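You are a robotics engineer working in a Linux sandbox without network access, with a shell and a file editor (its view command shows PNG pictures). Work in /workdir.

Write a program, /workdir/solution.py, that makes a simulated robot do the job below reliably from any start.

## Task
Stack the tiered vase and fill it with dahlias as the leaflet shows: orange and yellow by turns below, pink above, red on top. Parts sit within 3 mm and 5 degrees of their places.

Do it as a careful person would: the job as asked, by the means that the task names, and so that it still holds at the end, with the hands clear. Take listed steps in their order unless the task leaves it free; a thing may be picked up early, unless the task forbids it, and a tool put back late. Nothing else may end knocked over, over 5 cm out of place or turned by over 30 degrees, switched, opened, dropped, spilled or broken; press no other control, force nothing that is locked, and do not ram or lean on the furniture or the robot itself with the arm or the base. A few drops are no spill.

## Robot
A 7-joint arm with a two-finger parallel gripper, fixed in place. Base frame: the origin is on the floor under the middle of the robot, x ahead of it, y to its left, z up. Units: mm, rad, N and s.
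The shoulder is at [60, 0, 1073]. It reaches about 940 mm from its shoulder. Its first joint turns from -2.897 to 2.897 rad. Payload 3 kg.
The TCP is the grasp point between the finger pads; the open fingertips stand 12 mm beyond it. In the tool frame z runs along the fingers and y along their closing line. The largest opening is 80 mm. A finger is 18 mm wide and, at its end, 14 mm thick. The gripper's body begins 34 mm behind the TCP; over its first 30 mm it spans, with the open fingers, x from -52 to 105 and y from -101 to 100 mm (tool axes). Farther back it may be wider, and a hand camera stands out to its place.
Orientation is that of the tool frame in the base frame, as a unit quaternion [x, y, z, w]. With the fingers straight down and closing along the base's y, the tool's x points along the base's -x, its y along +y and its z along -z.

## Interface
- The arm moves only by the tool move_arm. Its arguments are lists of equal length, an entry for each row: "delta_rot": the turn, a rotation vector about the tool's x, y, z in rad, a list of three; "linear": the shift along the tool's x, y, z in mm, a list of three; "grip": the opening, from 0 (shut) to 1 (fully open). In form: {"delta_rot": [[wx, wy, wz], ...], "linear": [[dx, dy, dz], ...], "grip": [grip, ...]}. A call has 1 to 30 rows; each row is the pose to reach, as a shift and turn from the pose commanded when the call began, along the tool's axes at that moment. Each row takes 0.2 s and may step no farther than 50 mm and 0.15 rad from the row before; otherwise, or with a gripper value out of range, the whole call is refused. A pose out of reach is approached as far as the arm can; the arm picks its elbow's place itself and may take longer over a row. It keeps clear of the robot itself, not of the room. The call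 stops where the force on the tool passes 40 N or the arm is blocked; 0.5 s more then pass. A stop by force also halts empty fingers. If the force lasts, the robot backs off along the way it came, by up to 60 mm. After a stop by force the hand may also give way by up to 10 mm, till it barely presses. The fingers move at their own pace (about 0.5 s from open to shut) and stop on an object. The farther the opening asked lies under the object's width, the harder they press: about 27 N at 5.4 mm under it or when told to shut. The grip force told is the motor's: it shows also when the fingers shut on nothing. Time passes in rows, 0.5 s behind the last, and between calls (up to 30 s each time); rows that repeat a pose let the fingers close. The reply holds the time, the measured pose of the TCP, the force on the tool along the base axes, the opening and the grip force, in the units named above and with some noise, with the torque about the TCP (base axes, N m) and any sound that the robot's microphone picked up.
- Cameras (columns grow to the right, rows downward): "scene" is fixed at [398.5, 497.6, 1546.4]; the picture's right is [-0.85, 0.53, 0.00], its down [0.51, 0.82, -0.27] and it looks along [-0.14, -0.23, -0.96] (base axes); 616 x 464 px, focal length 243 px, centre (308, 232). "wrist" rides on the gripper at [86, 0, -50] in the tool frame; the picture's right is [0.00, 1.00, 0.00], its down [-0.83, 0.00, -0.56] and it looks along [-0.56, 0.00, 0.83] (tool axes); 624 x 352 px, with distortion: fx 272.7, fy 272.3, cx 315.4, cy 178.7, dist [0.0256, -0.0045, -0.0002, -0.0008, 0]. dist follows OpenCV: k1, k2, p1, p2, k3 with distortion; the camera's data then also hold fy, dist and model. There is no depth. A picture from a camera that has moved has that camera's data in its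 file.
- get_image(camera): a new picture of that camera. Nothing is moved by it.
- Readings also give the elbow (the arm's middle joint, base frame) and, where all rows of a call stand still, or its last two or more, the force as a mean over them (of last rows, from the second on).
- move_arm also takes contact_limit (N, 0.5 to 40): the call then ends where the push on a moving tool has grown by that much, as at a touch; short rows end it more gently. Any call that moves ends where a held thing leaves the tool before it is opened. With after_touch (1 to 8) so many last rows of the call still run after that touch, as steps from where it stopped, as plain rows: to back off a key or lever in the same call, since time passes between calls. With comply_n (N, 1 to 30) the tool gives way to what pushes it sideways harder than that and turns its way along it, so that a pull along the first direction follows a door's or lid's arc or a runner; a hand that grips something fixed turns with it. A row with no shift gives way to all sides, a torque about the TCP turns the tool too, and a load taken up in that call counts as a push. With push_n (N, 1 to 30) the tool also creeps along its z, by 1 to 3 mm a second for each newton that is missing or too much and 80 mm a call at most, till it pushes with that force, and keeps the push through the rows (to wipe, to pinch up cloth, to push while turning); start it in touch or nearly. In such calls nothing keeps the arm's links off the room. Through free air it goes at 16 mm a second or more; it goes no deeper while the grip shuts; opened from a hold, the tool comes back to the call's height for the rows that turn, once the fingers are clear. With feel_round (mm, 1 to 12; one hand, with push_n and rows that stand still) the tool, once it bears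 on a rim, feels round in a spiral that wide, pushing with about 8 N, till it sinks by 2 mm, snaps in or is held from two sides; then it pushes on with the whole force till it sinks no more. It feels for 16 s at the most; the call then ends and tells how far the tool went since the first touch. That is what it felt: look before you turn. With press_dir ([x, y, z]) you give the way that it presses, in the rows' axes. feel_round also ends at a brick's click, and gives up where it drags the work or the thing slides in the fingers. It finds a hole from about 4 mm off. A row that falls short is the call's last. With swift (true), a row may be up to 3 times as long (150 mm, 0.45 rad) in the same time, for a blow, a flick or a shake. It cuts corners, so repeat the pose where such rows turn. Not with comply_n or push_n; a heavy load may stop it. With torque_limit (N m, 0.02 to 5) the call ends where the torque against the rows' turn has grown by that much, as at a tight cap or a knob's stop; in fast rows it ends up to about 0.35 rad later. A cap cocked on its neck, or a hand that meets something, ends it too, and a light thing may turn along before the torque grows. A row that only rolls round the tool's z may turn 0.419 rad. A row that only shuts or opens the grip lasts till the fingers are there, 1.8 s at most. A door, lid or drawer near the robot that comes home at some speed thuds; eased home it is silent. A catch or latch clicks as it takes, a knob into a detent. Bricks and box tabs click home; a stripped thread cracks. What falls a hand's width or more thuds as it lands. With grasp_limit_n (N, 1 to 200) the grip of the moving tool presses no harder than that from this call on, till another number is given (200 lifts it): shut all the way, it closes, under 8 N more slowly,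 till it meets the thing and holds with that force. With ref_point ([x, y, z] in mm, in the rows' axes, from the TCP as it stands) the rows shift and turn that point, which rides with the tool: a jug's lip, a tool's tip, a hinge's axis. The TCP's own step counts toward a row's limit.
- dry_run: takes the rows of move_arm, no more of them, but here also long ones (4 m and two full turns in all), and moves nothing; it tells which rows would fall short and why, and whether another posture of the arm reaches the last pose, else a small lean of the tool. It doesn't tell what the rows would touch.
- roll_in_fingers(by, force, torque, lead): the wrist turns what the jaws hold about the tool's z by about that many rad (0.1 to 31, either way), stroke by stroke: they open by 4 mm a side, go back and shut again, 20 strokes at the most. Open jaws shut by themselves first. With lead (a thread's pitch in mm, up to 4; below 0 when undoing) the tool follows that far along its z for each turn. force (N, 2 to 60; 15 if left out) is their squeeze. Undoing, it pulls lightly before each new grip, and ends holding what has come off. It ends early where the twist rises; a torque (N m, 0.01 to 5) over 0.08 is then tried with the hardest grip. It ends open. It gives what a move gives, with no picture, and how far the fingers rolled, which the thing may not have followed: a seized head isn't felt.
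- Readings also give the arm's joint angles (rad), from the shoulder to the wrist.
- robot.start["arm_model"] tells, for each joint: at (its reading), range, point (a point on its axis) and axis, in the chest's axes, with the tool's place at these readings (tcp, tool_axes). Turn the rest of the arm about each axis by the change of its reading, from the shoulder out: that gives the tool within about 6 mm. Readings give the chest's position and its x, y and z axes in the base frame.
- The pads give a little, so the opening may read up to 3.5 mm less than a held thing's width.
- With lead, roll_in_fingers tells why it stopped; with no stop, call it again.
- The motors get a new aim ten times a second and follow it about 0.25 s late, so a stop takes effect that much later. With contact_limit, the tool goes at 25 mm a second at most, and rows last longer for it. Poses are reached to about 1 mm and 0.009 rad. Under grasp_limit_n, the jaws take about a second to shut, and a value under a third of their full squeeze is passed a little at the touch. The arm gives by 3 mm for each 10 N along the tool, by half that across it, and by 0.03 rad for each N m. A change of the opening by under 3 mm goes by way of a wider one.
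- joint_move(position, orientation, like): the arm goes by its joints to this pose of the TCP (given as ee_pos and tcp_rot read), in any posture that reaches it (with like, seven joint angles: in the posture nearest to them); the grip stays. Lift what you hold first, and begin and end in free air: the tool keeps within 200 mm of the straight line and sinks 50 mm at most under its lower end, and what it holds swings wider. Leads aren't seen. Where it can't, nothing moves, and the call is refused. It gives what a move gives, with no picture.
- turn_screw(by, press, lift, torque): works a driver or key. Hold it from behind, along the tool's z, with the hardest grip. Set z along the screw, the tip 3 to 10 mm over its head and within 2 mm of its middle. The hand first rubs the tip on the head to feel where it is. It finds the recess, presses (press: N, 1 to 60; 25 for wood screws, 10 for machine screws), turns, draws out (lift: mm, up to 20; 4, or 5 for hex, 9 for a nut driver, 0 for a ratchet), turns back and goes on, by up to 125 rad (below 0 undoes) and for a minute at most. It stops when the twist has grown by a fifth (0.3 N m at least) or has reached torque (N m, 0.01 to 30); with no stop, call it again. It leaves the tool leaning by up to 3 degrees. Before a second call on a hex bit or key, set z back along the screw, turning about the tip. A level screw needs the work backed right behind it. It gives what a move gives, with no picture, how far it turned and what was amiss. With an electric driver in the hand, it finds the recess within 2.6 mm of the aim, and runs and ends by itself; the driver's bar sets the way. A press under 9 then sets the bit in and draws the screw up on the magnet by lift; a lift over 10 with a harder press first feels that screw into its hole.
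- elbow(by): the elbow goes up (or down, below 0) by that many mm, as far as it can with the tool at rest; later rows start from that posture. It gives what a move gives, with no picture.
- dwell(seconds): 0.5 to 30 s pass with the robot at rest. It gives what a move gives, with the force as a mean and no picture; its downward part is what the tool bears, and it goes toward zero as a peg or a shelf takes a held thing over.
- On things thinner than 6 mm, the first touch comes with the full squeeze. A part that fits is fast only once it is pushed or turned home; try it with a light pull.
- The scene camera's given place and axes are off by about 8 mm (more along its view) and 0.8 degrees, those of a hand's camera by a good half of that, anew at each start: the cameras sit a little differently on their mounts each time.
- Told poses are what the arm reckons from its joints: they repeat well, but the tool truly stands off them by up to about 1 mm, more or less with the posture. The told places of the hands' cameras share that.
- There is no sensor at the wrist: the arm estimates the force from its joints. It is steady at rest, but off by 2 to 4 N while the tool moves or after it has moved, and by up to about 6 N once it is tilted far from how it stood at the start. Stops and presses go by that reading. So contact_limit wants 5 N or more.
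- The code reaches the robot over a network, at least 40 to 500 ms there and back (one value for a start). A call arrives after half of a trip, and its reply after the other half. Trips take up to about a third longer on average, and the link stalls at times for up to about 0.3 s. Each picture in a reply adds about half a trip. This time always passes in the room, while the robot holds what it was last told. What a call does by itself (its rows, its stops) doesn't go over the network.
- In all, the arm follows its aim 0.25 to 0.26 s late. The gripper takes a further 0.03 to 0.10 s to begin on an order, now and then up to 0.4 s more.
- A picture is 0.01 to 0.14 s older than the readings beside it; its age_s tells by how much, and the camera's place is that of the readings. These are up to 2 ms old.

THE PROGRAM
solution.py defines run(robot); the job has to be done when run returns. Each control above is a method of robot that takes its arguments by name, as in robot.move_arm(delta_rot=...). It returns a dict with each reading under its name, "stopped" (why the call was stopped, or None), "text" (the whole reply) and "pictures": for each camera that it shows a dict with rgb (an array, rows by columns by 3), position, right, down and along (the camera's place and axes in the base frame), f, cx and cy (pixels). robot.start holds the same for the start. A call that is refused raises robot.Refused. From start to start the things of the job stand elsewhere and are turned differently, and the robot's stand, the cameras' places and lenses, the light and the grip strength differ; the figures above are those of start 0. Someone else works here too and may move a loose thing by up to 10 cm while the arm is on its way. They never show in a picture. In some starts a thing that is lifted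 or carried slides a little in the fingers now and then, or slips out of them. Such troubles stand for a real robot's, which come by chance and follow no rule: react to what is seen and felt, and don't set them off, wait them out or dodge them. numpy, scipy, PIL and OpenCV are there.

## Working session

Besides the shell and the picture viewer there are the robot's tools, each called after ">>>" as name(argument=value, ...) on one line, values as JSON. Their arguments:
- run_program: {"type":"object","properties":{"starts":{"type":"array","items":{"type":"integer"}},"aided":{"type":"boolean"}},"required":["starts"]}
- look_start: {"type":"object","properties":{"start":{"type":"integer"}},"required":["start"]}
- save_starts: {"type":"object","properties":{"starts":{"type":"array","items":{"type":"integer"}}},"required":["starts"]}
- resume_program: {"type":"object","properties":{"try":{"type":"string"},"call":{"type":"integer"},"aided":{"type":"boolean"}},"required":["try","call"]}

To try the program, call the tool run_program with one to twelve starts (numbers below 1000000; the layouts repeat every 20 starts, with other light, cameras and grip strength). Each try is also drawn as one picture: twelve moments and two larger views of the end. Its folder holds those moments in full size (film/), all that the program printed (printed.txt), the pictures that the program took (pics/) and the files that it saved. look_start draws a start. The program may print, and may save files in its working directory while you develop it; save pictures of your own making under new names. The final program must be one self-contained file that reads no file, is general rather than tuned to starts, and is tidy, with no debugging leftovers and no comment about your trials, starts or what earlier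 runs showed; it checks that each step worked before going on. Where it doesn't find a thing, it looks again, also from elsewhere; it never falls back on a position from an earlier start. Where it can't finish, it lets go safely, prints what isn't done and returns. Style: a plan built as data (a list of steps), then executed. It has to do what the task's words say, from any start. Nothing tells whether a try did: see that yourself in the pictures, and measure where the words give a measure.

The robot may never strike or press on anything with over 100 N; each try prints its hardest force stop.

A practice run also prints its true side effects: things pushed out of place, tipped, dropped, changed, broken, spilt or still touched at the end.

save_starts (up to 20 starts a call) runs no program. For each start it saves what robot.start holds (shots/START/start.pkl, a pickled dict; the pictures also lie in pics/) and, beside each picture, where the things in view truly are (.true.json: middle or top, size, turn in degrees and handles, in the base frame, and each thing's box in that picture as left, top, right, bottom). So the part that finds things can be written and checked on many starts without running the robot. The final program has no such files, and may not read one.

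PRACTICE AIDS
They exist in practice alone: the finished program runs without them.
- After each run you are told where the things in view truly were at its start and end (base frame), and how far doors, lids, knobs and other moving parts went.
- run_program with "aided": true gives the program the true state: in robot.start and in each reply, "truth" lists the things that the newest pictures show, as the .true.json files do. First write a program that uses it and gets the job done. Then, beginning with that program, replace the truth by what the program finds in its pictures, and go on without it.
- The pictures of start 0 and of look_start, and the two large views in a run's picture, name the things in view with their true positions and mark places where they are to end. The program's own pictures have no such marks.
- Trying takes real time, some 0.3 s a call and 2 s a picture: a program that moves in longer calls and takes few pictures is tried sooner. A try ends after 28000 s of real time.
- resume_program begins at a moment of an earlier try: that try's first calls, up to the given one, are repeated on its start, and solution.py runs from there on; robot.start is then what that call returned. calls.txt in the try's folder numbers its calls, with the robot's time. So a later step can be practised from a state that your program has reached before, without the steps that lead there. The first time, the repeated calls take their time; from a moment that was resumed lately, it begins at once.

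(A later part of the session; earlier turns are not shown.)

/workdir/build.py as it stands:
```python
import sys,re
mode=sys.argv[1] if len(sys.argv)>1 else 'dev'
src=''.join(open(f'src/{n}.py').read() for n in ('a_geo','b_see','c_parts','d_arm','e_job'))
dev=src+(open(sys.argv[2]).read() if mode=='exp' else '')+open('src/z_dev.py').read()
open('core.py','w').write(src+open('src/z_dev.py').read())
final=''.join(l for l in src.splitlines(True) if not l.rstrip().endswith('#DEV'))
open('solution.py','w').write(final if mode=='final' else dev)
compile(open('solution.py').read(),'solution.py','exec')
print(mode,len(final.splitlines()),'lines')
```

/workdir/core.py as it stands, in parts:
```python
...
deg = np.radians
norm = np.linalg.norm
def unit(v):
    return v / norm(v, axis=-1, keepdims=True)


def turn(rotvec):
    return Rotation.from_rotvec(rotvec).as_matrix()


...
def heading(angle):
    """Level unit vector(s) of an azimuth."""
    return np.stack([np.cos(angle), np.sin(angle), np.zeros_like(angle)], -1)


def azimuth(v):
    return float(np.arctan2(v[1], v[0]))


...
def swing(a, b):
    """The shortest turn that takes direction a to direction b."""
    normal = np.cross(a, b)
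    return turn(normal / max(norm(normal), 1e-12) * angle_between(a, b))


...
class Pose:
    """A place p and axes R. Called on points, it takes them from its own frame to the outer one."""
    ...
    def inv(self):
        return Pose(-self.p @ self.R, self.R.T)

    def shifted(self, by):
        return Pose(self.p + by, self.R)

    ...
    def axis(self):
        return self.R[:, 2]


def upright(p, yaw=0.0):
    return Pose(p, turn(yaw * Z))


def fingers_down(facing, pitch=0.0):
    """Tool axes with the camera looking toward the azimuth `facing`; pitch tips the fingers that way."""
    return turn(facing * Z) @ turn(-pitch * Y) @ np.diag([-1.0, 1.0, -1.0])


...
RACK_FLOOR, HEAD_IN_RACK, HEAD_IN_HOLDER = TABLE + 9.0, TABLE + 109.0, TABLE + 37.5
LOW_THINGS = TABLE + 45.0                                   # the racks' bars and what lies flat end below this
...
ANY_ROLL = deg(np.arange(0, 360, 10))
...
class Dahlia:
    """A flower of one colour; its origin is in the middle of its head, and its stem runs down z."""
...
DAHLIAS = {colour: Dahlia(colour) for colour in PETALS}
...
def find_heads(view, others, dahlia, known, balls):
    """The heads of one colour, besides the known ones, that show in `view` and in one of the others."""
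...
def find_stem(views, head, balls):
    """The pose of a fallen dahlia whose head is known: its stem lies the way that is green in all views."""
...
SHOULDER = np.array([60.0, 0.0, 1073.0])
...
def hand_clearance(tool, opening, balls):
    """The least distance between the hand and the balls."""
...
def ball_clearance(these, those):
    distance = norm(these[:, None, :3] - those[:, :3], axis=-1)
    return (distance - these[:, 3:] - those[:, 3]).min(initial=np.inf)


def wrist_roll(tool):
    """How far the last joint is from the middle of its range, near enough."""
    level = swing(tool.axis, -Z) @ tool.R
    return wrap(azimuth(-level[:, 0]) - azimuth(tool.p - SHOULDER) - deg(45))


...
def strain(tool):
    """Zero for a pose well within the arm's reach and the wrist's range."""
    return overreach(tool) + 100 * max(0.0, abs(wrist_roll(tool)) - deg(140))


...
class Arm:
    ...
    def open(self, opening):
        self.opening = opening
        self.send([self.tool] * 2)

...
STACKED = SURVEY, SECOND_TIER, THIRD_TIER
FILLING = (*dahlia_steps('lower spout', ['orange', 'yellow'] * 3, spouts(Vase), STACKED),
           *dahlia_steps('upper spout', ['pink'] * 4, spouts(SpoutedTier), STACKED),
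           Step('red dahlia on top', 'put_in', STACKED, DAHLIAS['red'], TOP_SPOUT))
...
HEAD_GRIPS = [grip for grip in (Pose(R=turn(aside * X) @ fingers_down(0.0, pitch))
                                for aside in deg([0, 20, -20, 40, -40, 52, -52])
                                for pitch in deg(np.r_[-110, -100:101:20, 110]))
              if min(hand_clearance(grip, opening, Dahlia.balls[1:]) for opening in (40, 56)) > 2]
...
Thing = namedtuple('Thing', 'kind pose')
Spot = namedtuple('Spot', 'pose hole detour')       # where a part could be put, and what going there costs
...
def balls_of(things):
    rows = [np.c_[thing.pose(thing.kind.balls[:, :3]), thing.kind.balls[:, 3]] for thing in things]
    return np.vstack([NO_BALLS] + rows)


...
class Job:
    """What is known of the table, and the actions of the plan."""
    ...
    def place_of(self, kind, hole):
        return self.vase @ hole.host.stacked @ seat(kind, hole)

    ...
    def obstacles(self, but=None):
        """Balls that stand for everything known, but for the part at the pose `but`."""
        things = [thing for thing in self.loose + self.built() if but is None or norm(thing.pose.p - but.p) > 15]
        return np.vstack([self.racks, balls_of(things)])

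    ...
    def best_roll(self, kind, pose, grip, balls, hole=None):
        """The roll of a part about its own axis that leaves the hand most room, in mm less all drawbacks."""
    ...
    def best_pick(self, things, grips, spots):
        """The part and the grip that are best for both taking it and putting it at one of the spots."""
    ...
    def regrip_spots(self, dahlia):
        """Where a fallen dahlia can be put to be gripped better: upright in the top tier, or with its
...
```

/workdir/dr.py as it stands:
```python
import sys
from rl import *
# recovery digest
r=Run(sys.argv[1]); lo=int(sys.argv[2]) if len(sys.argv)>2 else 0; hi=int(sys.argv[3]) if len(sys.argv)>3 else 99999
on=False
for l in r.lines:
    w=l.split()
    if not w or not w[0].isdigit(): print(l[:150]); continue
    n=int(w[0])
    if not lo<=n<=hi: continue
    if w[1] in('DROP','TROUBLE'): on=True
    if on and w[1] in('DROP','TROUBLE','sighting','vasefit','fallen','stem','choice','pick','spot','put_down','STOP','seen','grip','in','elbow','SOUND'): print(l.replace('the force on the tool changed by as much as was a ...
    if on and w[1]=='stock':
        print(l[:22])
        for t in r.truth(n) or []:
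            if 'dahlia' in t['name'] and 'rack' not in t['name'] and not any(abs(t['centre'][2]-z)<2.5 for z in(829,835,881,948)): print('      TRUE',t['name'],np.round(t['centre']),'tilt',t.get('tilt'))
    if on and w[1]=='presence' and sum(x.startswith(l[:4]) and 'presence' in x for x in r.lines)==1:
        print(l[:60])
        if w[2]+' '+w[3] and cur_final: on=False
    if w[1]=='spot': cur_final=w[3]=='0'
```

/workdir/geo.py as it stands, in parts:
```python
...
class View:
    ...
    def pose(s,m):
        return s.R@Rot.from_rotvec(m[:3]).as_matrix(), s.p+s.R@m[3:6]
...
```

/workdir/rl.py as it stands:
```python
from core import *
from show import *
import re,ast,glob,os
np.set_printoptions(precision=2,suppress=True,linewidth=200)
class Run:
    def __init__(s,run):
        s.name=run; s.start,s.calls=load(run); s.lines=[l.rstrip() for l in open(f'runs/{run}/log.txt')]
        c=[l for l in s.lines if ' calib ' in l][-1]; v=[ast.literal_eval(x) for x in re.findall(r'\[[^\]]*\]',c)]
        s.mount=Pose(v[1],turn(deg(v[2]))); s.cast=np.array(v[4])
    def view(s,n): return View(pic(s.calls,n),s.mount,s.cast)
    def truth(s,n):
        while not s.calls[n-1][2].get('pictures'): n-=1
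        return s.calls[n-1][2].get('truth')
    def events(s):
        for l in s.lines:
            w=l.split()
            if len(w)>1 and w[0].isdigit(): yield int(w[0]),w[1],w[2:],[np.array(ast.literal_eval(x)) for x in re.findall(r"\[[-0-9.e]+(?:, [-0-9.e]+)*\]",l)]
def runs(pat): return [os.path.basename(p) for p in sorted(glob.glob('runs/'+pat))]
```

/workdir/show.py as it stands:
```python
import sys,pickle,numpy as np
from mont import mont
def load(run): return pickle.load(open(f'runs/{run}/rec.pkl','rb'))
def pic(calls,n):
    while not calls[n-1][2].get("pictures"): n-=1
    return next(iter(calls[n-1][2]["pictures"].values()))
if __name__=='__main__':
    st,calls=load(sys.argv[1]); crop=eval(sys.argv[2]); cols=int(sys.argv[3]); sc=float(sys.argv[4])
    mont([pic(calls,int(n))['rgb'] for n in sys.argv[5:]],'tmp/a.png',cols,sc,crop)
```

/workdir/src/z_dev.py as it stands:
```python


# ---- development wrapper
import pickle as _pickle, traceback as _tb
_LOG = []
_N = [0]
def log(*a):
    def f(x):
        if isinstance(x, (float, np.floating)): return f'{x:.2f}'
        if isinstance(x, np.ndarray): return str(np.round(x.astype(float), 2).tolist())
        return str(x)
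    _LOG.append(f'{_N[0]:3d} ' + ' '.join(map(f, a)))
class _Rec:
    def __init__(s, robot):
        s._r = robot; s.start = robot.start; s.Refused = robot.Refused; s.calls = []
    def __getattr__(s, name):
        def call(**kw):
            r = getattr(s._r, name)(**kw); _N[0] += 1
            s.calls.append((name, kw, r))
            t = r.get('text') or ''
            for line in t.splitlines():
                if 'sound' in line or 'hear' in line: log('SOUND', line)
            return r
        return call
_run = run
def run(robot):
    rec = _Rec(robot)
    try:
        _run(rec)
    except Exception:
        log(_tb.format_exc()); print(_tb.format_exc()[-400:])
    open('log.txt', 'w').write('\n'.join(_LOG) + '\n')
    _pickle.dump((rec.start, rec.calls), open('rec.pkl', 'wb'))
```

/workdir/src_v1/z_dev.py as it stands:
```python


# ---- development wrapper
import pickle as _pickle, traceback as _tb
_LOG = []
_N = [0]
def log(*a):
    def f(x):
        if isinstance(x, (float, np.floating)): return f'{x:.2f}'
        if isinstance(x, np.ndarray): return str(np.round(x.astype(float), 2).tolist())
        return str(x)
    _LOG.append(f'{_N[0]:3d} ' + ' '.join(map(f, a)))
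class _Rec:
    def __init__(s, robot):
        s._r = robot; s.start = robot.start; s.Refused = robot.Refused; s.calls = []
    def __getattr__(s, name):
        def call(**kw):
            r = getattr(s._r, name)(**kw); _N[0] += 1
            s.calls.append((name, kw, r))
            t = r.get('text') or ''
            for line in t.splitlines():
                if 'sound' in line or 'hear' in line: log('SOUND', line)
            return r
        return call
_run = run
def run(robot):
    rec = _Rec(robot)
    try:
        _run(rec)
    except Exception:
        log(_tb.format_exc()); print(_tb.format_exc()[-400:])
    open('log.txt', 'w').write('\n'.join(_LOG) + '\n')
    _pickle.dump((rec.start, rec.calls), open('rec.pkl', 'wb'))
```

```bash
cd /workdir; cat > mkcases.py <<'E'
# fallen dahlia cases (plain data) from runs 013 and 017
from rl import *
import json
def layout(n):
    d=json.load(open(glob.glob(f'shots/{n%20}/pics/*scene*.true.json')[0])); return d['things']
cases=[]
for name in runs('013*'):
    r=Run(name); n0=int(name.split('start')[1]); c=[(a,w) for n,k,w,a in r.events() if k=='calib'][0]
    vase=upright(c[0][0],deg(float(c[1][4])))
    B=balls_of([Thing(k,vase@k.stacked) for k in (Vase,SpoutedTier,TopTier)])
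    seen=[]
    lf=next(t for nm,kw,rp in r.calls for t in rp.get('truth') or [] if t['name']=='leaflet')
    back=heading(deg(lf['yaw']+90)); foot=np.r_[lf['centre'][:2],760]-91*back; right=np.cross(back,Z)
    foot=foot+right*((vase.p-foot)@right)
    for n,what,w,arr in r.events():
        if what!='drop': continue
        idx=[i+1 for i,c in enumerate(r.calls) if i>=n and c[1].get('camera')=='wrist'][:2]
        if len(idx)<2 or idx[1]>n+8: continue
        v1,v2=r.view(idx[0]),r.view(idx[1])
        for col,d in DAHLIAS.items():
            for h in find_heads(v2,[v1],d,[],B):
                if abs(h[2]-869)<6 or any(norm(h-s)<12 for s in seen) or h[2]<770: continue
                seen.append(h); P=find_stem([v1,v2],h,B)
                cases.append(dict(tag=f'{name[9:]}/{idx[1]}',layout=n0%20,vase=(vase.p,azimuth(vase.R[:,0])),leaflet=(foot,azimuth(right)),colour=col,head=h,axis=P.axis))
for name in runs('017*')+runs('018*'):
    r=Run(name); n0=int(name.split('start')[1]); seen=[]
    for n,k,w,a in r.events():
        if k=='calib': vase=(a[0],deg(float(w[4])))
        if k=='stock': leaflet=(a[0],deg(float(w[1])-90))
        if k=='fallen' and len(a)>1 and not any(norm(a[0]-s)<12 for s in seen):
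            seen.append(a[0]); cases.append(dict(tag=f'{name[9:]}/{n}',layout=n0%20,vase=vase,leaflet=leaflet,colour=w[0],head=a[0],axis=unit(a[1])))
pickle.dump(cases,open('tmp/cases.pkl','wb')); print(len(cases))
E
python build.py dev; python mkcases.py
cat > off.py <<'E'
from rl import *
import json,time
class Fake:
    start=dict(ee_pos=[400,100,1060],tcp_rot=[0,1,0,0],finger_gap=80)
def layout(n):
    return json.load(open(glob.glob(f'shots/{n%20}/pics/*scene*.true.json')[0]))['things']
def make(case,stage):
    job=Job(Fake()); job.vase=upright(*case['vase']); job.leaflet=upright(*case['leaflet'])
    job.done=set(STACKED)|set(FILLING[:stage])
    T=layout(case['layout']); P=Pose(case['head'],swing(Z,case['axis'])); kind=DAHLIAS[case['colour']]
    thing=Thing(kind,P)
    fl=sorted([t for t in T if t['name'].endswith('dahlia')],key=lambda t:norm(np.array(t['centre'])-job.vase.p))
    for i,t in enumerate(fl):
        h=np.r_[t['centre'][:2],HEAD_IN_RACK]
        bar=np.r_[h[:2],LOW_THINGS-19]+np.outer([-33,-11,11,33],job.leaflet.R[:,0]); job.racks=np.vstack([job.racks,np.c_[bar,np.full(4,16.)]])
        th=Thing(DAHLIAS[t['name'].split()[0]],Pose(h))
        if i>stage and ball_clearance(balls_of([th]),balls_of([thing]))>-3: job.loose.append(th)
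    for t in T:
        if t['name'] in('spouted tier','top tier'): job.holders[t['name']]=np.r_[t['centre'][:2],769]
    job.loose.append(thing)
    return job,thing
cases=pickle.load(open('tmp/cases.pkl','rb'))
E
cat > t31.py <<'E'
from off import *
for c in cases:
    job,th=make(c,4)
    L=job.leaflet.inv(); s=f"{c['tag']:7s} head {L(th.pose.p).round(0)} stem {(L.R@-th.pose.axis).round(1)} dv {norm((th.pose.p-job.vase.p)[:2]):.0f} r {norm((th.pose.p-SHOULDER)[:2]):.0f}"
    step=FILLING[4]; t0=time.time()
    spots=[Spot(job.place_of(th.kind,step.hole),step.hole,0)]+job.regrip_spots(th.kind)
    balls=job.obstacles(but=th.pose)
    take=sum(job.best_roll(th.kind,th.pose,g,balls).merit>-99 for g in th.kind.grips+HEAD_GRIPS)
    ch=job.best_pick([th],th.kind.grips+HEAD_GRIPS,spots)
    print(s,'| takes',take,'spots',len(spots),'merit %.0f'%ch.merit,f'{time.time()-t0:.1f}s')
E
python t31.py
```

```text
dev 1365 lines
31
0/75    head [-171.  -21.   20.] stem [ 1.   0.1 -0.2] dv 201 r 673 | takes 0 spots 3 merit -inf 0.9s
0/95    head [-146. -187.   21.] stem [-0.2  1.  -0.1] dv 158 r 511 | takes 4 spots 3 merit -6 0.9s
0/115   head [ 131. -107.   24.] stem [-0.3  0.9 -0.2] dv 133 r 680 | takes 0 spots 3 merit -inf 0.9s
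0/157   head [162. -86.  23.] stem [-0.9  0.3 -0.2] dv 167 r 714 | takes 2 spots 3 merit -1 0.9s
0/177   head [120. -42.  18.] stem [-1.  -0.2 -0.2] dv 148 r 732 | takes 0 spots 3 merit -inf 0.8s
0/197   head [163. -31.  19.] stem [0.4 0.1 0.9] dv 190 r 762 | takes 0 spots 3 merit -inf 0.4s
0/217   head [-77. -24.  18.] stem [ 0.9  0.4 -0.2] dv 129 r 682 | takes 0 spots 3 merit -inf 0.9s
0/237   head [-102. -135.   21.] stem [-0.7  0.6  0.5] dv 102 r 569 | takes 0 spots 3 merit -inf 0.6s
1/75    head [262. -76.  18.] stem [0.6 0.8 0. ] dv 275 r 774 | takes 3 spots 4 merit -6 0.7s
1/96    head [-219.  -56.   23.] stem [ 0.9  0.4 -0. ] dv 243 r 579 | takes 10 spots 4 merit -5 1.2s
1/156   head [ 98. -87.  22.] stem [0.1 1.  0.1] dv 124 r 662 | takes 0 spots 4 merit -inf 0.8s
1/176   head [229.  63.  20.] stem [ 0.5 -0.9 -0.1] dv 321 r 860 | takes 0 spots 4 merit -inf 0.4s
1/217   head [ -92. -279.   19.] stem [-1.   0.1 -0.2] dv 149 r 399 | takes 12 spots 4 merit -1 1.2s
1/237   head [-110. -249.   19.] stem [ 0.9 -0.3  0. ] dv 140 r 418 | takes 4 spots 4 merit -2 1.0s
16/116  head [ -74. -250.   21.] stem [0.8 0.4 0.4] dv 119 r 439 | takes 4 spots 4 merit -3 0.8s
16/136  head [-236. -121.   28.] stem [-0.  -0.5  0.9] dv 238 r 529 | takes 0 spots 2 merit -inf 0.4s
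16/157  head [ 258. -203.   27.] stem [ 0.3 -0.4  0.8] dv 262 r 681 | takes 0 spots 4 merit -inf 0.4s
16/177  head [ 102. -140.   19.] stem [-0.4  0.9  0. ] dv 103 r 623 | takes 0 spots 4 merit -inf 0.8s
16/217  head [ -45. -258.   21.] stem [0.6 0.7 0.4] dv 111 r 445 | takes 1 spots 4 merit -8 0.7s
16/217  head [ -84. -272.   21.] stem [ 0.8 -0.6 -0.1] dv 142 r 416 | takes 2 spots 4 merit -4 0.9s
16/237  head [-110.  -47.   19.] stem [ 0.9 -0.3  0.1] dv 155 r 621 | takes 0 spots 4 merit -inf 0.7s
2/75    head [ -15. -234.   18.] stem [ 0.1 -1.   0. ] dv 105 r 531 | takes 0 spots 3 merit -inf 0.7s
2/157   head [114. -26.  15.] stem [0.9 0.3 0.1] dv 155 r 774 | takes 0 spots 3 merit -inf 0.7s
2/177   head [111. -68.  25.] stem [-0.9  0.3 -0.2] dv 128 r 736 | takes 0 spots 3 merit -inf 0.7s
2/197   head [ 116. -264.   17.] stem [ 0.4 -0.9 -0.2] dv 177 r 573 | takes 8 spots 3 merit -6 0.9s
2/237   head [-115. -149.   23.] stem [-0.1  0.5  0.9] dv 117 r 581 | takes 0 spots 3 merit -inf 0.4s
2/237   head [-358.  126.   24.] stem [-0.1  1.  -0.1] dv 440 r 853 | takes 6 spots 3 merit -6 0.5s
7/211   head [-100.  -24.   18.] stem [ 1.  -0.1  0.1] dv 155 r 696 | takes 0 spots 3 merit -inf 0.7s
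8/93    head [-147. -289.   18.] stem [0.1 0.9 0.5] dv 220 r 417 | takes 16 spots 4 merit -4 0.9s
8/306   head [380. -23.  19.] stem [0.1 1.  0. ] dv 393 r 857 | takes 0 spots 6 merit -inf 0.4s
8/450   head [150. -79.  19.] stem [ 1.  -0.1 -0.1] dv 158 r 690 | takes 2 spots 6 merit -16 0.9s
```

```bash
cd /workdir; cat > t32.py <<'E'
from off import *
import sys
def grips():
    G=[]
    own=Dahlia.balls
    for aside in deg([0,20,-20,40,-40,52,-52,70,-70,90,-90]):
        for pitch in deg(np.arange(-170,171,20) if abs(aside)<1.5 else np.arange(0,1)):
            R=turn(aside*X)@fingers_down(0.,pitch)
    # uniform over stem direction in tool frame
    for th in deg(np.arange(0,181,15)):
        for ph in deg(np.arange(0,360,30)) if 0<th<3.1 else [0]:
            d=np.array([np.sin(th)*np.cos(ph),np.sin(th)*np.sin(ph),np.cos(th)])   # stem in tool
            R=swing(d,-Z)
            for name,p,w in (('deep',0*Z,40),('shallow',-16*R[:,2],40),('stem',-45*Z,5),('stem',-88*Z,5)):
                g=Pose(p,R)
                if w==40:
                    ok=min(hand_clearance(g,o,own[1:]) for o in (40,52))>1
                else:
                    ok=abs(d[1])<0.01 and hand_clearance(g,16,own)>1
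                if ok and not (name=='shallow' and G and G[-1][0]=='deep' and G[-1][1].R is R): G.append((name,g,w))
    return G
G=grips(); print(Counter(g[0] for g in G))
for c in cases:
    job,th=make(c,int(sys.argv[1]))
    holes=np.unique(job.racks.reshape(-1,4,4).mean(1)[:,:3],axis=0)
    job.racks=np.array([[*(a+(b-a)*t),13] for a in holes for b in holes if norm(a-b)<75 for t in (0,.25,.5)])+(0,0,3,0)
    L=job.leaflet.inv(); s=f"{c['tag']:7s} head {L(th.pose.p).round(0)} stem {(L.R@-th.pose.axis).round(1)} dv {norm((th.pose.p-job.vase.p)[:2]):.0f} r {norm((th.pose.p-SHOULDER)[:2]):.0f}"
    balls=job.obstacles(but=th.pose); best={}
    for name,g,w in G:
        for roll in ANY_ROLL:
            tool=th.pose@upright(0*Z,roll)@g
            if tool.axis[2]>-0.5: continue
            if strain(tool)>25: continue
            room=job.room(tool,w+12,balls)
            if room<-10: continue
            hv=[tool.shifted(65*a) for a in (Z,unit(Z-tool.axis),-tool.axis)]
            room=min(room,max(job.room(h,w+12,balls) if strain(h)<25 else -99 for h in hv))
            best.setdefault(name,[]).append(room)
    print(s,'|',{k:(round(max(v)),sum(x>2 for x in v)) for k,v in best.items()})
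E
python t32.py 4
```

```text
Counter({'shallow': 79, 'deep': 64, 'stem': 23})
0/75    head [-171.  -21.   20.] stem [ 1.   0.1 -0.2] dv 201 r 673 | {'shallow': (12, np.int64(4)), 'deep': (-6, np.int64(0))}
0/95    head [-146. -187.   21.] stem [-0.2  1.  -0.1] dv 158 r 511 | {'deep': (8, np.int64(3)), 'shallow': (25, np.int64(37)), 'stem': (-8, np.int64(0))}
0/115   head [ 131. -107.   24.] stem [-0.3  0.9 -0.2] dv 133 r 680 | {'shallow': (10, np.int64(2)), 'deep': (1, np.int64(0))}
0/157   head [162. -86.  23.] stem [-0.9  0.3 -0.2] dv 167 r 714 | {'deep': (13, np.int64(7)), 'shallow': (20, np.int64(18))}
0/177   head [120. -42.  18.] stem [-1.  -0.2 -0.2] dv 148 r 732 | {'shallow': (-6, np.int64(0)), 'deep': (-8, np.int64(0))}
0/197   head [163. -31.  19.] stem [0.4 0.1 0.9] dv 190 r 762 | {'stem': (43, np.int64(51)), 'shallow': (-9, np.int64(0))}
0/217   head [-77. -24.  18.] stem [ 0.9  0.4 -0.2] dv 129 r 682 | {}
0/237   head [-102. -135.   21.] stem [-0.7  0.6  0.5] dv 102 r 569 | {'stem': (25, np.int64(15)), 'shallow': (-7, np.int64(0))}
1/75    head [262. -76.  18.] stem [0.6 0.8 0. ] dv 275 r 774 | {'deep': (9, np.int64(3)), 'shallow': (24, np.int64(31)), 'stem': (1, np.int64(0))}
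1/96    head [-219.  -56.   23.] stem [ 0.9  0.4 -0. ] dv 243 r 579 | {'deep': (19, np.int64(10)), 'shallow': (28, np.int64(63)), 'stem': (0, np.int64(0))}
1/156   head [ 98. -87.  22.] stem [0.1 1.  0.1] dv 124 r 662 | {'shallow': (-8, np.int64(0)), 'stem': (-1, np.int64(0)), 'deep': (-10, np.int64(0))}
1/176   head [229.  63.  20.] stem [ 0.5 -0.9 -0.1] dv 321 r 860 | {}
1/217   head [ -92. -279.   19.] stem [-1.   0.1 -0.2] dv 149 r 399 | {'shallow': (21, np.int64(50)), 'deep': (9, np.int64(3)), 'stem': (-6, np.int64(0))}
1/237   head [-110. -249.   19.] stem [ 0.9 -0.3  0. ] dv 140 r 418 | {'deep': (6, np.int64(1)), 'shallow': (15, np.int64(17)), 'stem': (-2, np.int64(0))}
16/116  head [ -74. -250.   21.] stem [0.8 0.4 0.4] dv 119 r 439 | {'deep': (8, np.int64(3)), 'shallow': (11, np.int64(6)), 'stem': (-4, np.int64(0))}
16/136  head [-236. -121.   28.] stem [-0.  -0.5  0.9] dv 238 r 529 | {'stem': (58, np.int64(240)), 'deep': (0, np.int64(0)), 'shallow': (37, np.int64(36))}
16/157  head [ 258. -203.   27.] stem [ 0.3 -0.4  0.8] dv 262 r 681 | {'stem': (42, np.int64(175)), 'shallow': (17, np.int64(13)), 'deep': (-4, np.int64(0))}
16/177  head [ 102. -140.   19.] stem [-0.4  0.9  0. ] dv 103 r 623 | {'shallow': (-5, np.int64(0))}
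16/217  head [ -45. -258.   21.] stem [0.6 0.7 0.4] dv 111 r 445 | {'deep': (7, np.int64(6)), 'shallow': (14, np.int64(11)), 'stem': (-7, np.int64(0))}
16/217  head [ -84. -272.   21.] stem [ 0.8 -0.6 -0.1] dv 142 r 416 | {'deep': (1, np.int64(0)), 'shallow': (16, np.int64(23)), 'stem': (-6, np.int64(0))}
16/237  head [-110.  -47.   19.] stem [ 0.9 -0.3  0.1] dv 155 r 621 | {'shallow': (0, np.int64(0))}
2/75    head [ -15. -234.   18.] stem [ 0.1 -1.   0. ] dv 105 r 531 | {'stem': (15, np.int64(20)), 'shallow': (12, np.int64(10)), 'deep': (3, np.int64(1))}
2/157   head [114. -26.  15.] stem [0.9 0.3 0.1] dv 155 r 774 | {}
2/177   head [111. -68.  25.] stem [-0.9  0.3 -0.2] dv 128 r 736 | {'deep': (0, np.int64(0)), 'shallow': (8, np.int64(2))}
2/197   head [ 116. -264.   17.] stem [ 0.4 -0.9 -0.2] dv 177 r 573 | {'deep': (8, np.int64(8)), 'shallow': (22, np.int64(41)), 'stem': (-6, np.int64(0))}
2/237   head [-115. -149.   23.] stem [-0.1  0.5  0.9] dv 117 r 581 | {'stem': (0, np.int64(0)), 'shallow': (-4, np.int64(0))}
2/237   head [-358.  126.   24.] stem [-0.1  1.  -0.1] dv 440 r 853 | {'deep': (14, np.int64(9)), 'shallow': (23, np.int64(20))}
7/211   head [-100.  -24.   18.] stem [ 1.  -0.1  0.1] dv 155 r 696 | {'shallow': (-5, np.int64(0))}
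8/93    head [-147. -289.   18.] stem [0.1 0.9 0.5] dv 220 r 417 | {'deep': (10, np.int64(13)), 'shallow': (24, np.int64(49)), 'stem': (40, np.int64(65))}
8/306   head [380. -23.  19.] stem [0.1 1.  0. ] dv 393 r 857 | {'shallow': (-7, np.int64(0))}
8/450   head [150. -79.  19.] stem [ 1.  -0.1 -0.1] dv 158 r 690 | {'stem': (-1, np.int64(0)), 'shallow': (10, np.int64(8)), 'deep': (5, np.int64(4))}
```

```bash
cd /workdir
cat > t33.py <<'E'
from rl import *
st,calls=load('017_start8')
print(st['arm_model'])
for i in list(range(86,104))+list(range(128,152)):
    nm,kw,rp=calls[i]
    if 'joint angles' in rp:
        T=Pose(rp['ee_pos'],Rotation.from_quat(rp['tcp_rot']).as_matrix())
        print(i+1,nm[:5],T.p.round(0),T.axis,'roll %.0f'%np.degrees(wrist_roll(T)),np.array(rp['joint angles']),np.round(rp['elbow']))
E
python t33.py
```

```text
{'at': [0.48276, -0.41155, 1.19328, 2.29371, 0.44488, 1.05121, 1.41284], 'range': [[-2.86234, 2.86234], [-1.72788, 1.72788], [-2.86234, 2.86234], [0.10472, 3.03687], [-2.86234, 2.86234], [-0.57596, 3.12414], [-3.64774, 2.07694]], 'point': [[60.0, 0.0, 0.0], [60.0, 0.0, 0.0], [-52.0, -58.7, 289.6], [-62.9, 22.2, 301.8], [-40.1, 393.6, 176.1], [-40.1, 393.6, 176.1], [-26.5, 480.6, 69.2]], 'axis': [[0.0, 0.0, 1.0], [-0.4642, 0.8857, 0.0], [-0.3543, -0.1857, 0.9165], [-0.9257, -0.0691, -0.3718], [0.1352, 0.8578, -0.4958], [-0.9876, 0.1568, 0.002], [-0.0019, 0.0011, -1.0]], 'slides': [False, False, False, False, False, False, False], 'tcp': [-26.7, 480.8, -30.8], 'tool_axes': [[-1.0, -0.0004, 0.0019], [-0.0004, 1.0, 0.0011], [-0.0019, 0.0011, -1.0]]}
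88 move_ [ 73. 406. 961.] [-0.07 -0.06 -1.  ] roll -93 [ 1.71 -0.23 -0.19  2.62  0.03  0.81  0.79] [  74.   10. 1399.]
90 move_ [ 73. 474. 951.] [ 0.09 -0.46 -0.88] roll -33 [ 1.7   0.21 -0.13  2.07 -0.07  1.34 -0.16] [  51.  148. 1364.]
92 move_ [ 98. 412. 959.] [ 0.08 -0.03 -1.  ] roll 31 [ 1.73 -0.22 -0.24  2.62 -0.19  0.76 -1.16] [  78.   12. 1399.]
94 move_ [ 82. 397. 840.] [ 0.07  0.6  -0.8 ] roll 130 [ 2.86 -1.04 -1.81  2.81 -2.41  0.79 -1.57] [ 354.   -2. 1216.]
95 elbow [ 82. 397. 840.] [ 0.07  0.6  -0.8 ] roll 130 [ 2.85 -1.04 -1.81  2.81 -2.41  0.79 -1.57] [ 354.   -3. 1216.]
97 move_ [ 82. 396. 840.] [ 0.07  0.6  -0.8 ] roll 130 [ 2.85 -1.04 -1.81  2.81 -2.41  0.79 -1.57] [ 353.   -4. 1216.]
98 move_ [ 84. 415. 779.] [ 0.07  0.6  -0.8 ] roll 130 [ 2.85 -1.47 -2.05  2.73 -2.62  1.02 -1.82] [ 386.  -20. 1068.]
99 move_ [ 83. 415. 779.] [ 0.07  0.59 -0.8 ] roll 129 [ 2.86 -1.47 -2.05  2.73 -2.61  1.02 -1.81] [ 386.  -19. 1068.]
100 move_ [ 82. 400. 824.] [ 0.07  0.59 -0.8 ] roll 129 [ 2.77 -1.42 -1.92  2.83 -2.49  1.04 -1.85] [ 383.  -45. 1094.]
101 move_ [271. 483. 916.] [ 0.14  0.16 -0.98] roll 101 [ 2.86 -1.18 -1.59  2.32 -1.49  1.21 -1.66] [ 364.   -3. 1193.]
102 move_ [271. 483. 916.] [ 0.14  0.16 -0.98] roll 101 [ 2.86 -1.18 -1.59  2.32 -1.49  1.21 -1.66] [ 364.   -3. 1193.]
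103 move_ [271. 483. 966.] [ 0.14  0.16 -0.98] roll 101 [ 2.82 -1.14 -1.48  2.3  -1.38  1.26 -1.7 ] [ 355.  -11. 1213.]
104 move_ [ 272.  483. 1060.] [ 0.14  0.16 -0.98] roll 101 [ 2.79 -1.1  -1.28  2.22 -1.21  1.4  -1.77] [ 341.  -19. 1238.]
130 move_ [ 58. 504. 862.] [-0.16 -0.05 -0.99] roll 132 [ 1.94  0.28 -0.38  2.33  0.44  0.66 -3.47] [  32.  160. 1356.]
131 move_ [ 52. 502. 798.] [-0.17 -0.05 -0.98] roll 132 [ 1.9   0.43 -0.3   2.3   0.6   0.55 -3.6 ] [  18.  201. 1327.]
132 move_ [ 52. 502. 798.] [-0.17 -0.05 -0.98] roll 132 [ 1.9   0.43 -0.3   2.3   0.6   0.55 -3.6 ] [  18.  201. 1327.]
133 move_ [ 57. 504. 863.] [-0.17 -0.06 -0.98] roll 133 [ 1.96  0.28 -0.4   2.32  0.45  0.68 -3.48] [  30.  160. 1356.]
134 move_ [ 55. 478. 858.] [-0.1   0.71 -0.7 ] roll 129 [ 0.07  0.81  1.23  2.53 -2.64  0.45 -1.1 ] [ 303.   94. 1270.]
135 elbow [ 55. 478. 858.] [-0.1   0.71 -0.7 ] roll 128 [ 0.26  0.55  1.13  2.48 -2.84  0.34 -0.65] [ 230.  122. 1324.]
137 move_ [ 56. 480. 857.] [-0.1   0.71 -0.7 ] roll 128 [ 0.23  0.59  1.15  2.48 -2.81  0.34 -0.72] [ 242.  119. 1316.]
138 move_ [ 53. 504. 797.] [-0.1   0.71 -0.7 ] roll 128 [ 0.34  0.85  1.    2.38 -2.82  0.47 -0.91] [ 289.  155. 1247.]
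139 move_ [ 52. 504. 798.] [-0.1   0.71 -0.7 ] roll 128 [ 0.34  0.85  1.    2.38 -2.82  0.47 -0.9 ] [ 289.  155. 1247.]
140 move_ [ 56. 486. 841.] [-0.1   0.71 -0.7 ] roll 129 [ 0.22  0.72  1.12  2.47 -2.77  0.41 -0.87] [ 273.  124. 1288.]
142 move_ [358. 564. 934.] [-0.73  0.06 -0.68] roll 62 [ 0.09  1.18  1.21  1.47 -0.3   1.42 -1.73] [ 355.  104. 1166.]
144 move_ [352. 566. 918.] [-0.73  0.06 -0.68] roll 62 [ 0.1   1.2   1.19  1.47 -0.3   1.4  -1.73] [ 356.  108. 1160.]
146 move_ [352. 566. 917.] [-0.73  0.06 -0.68] roll 61 [ 0.1   1.2   1.19  1.47 -0.3   1.4  -1.73] [ 356.  108. 1160.]
147 move_ [348. 565. 909.] [-0.73  0.06 -0.68] roll 61 [ 0.1   1.2   1.19  1.49 -0.31  1.38 -1.73] [ 357.  107. 1158.]
148 move_ [340. 565. 876.] [-0.73  0.06 -0.68] roll 61 [ 0.1   1.24  1.17  1.52 -0.35  1.33 -1.73] [ 360.  107. 1144.]
149 move_ [338. 565. 873.] [-0.73  0.06 -0.68] roll 60 [ 0.11  1.25  1.16  1.52 -0.35  1.33 -1.74] [ 360.  109. 1141.]
150 move_ [338. 565. 873.] [-0.73  0.06 -0.68] roll 60 [ 0.11  1.25  1.16  1.52 -0.35  1.33 -1.74] [ 360.  109. 1141.]
151 move_ [356. 565. 934.] [-0.73  0.06 -0.68] roll 62 [ 0.1   1.19  1.21  1.46 -0.3   1.43 -1.72] [ 355.  107. 1165.]
```

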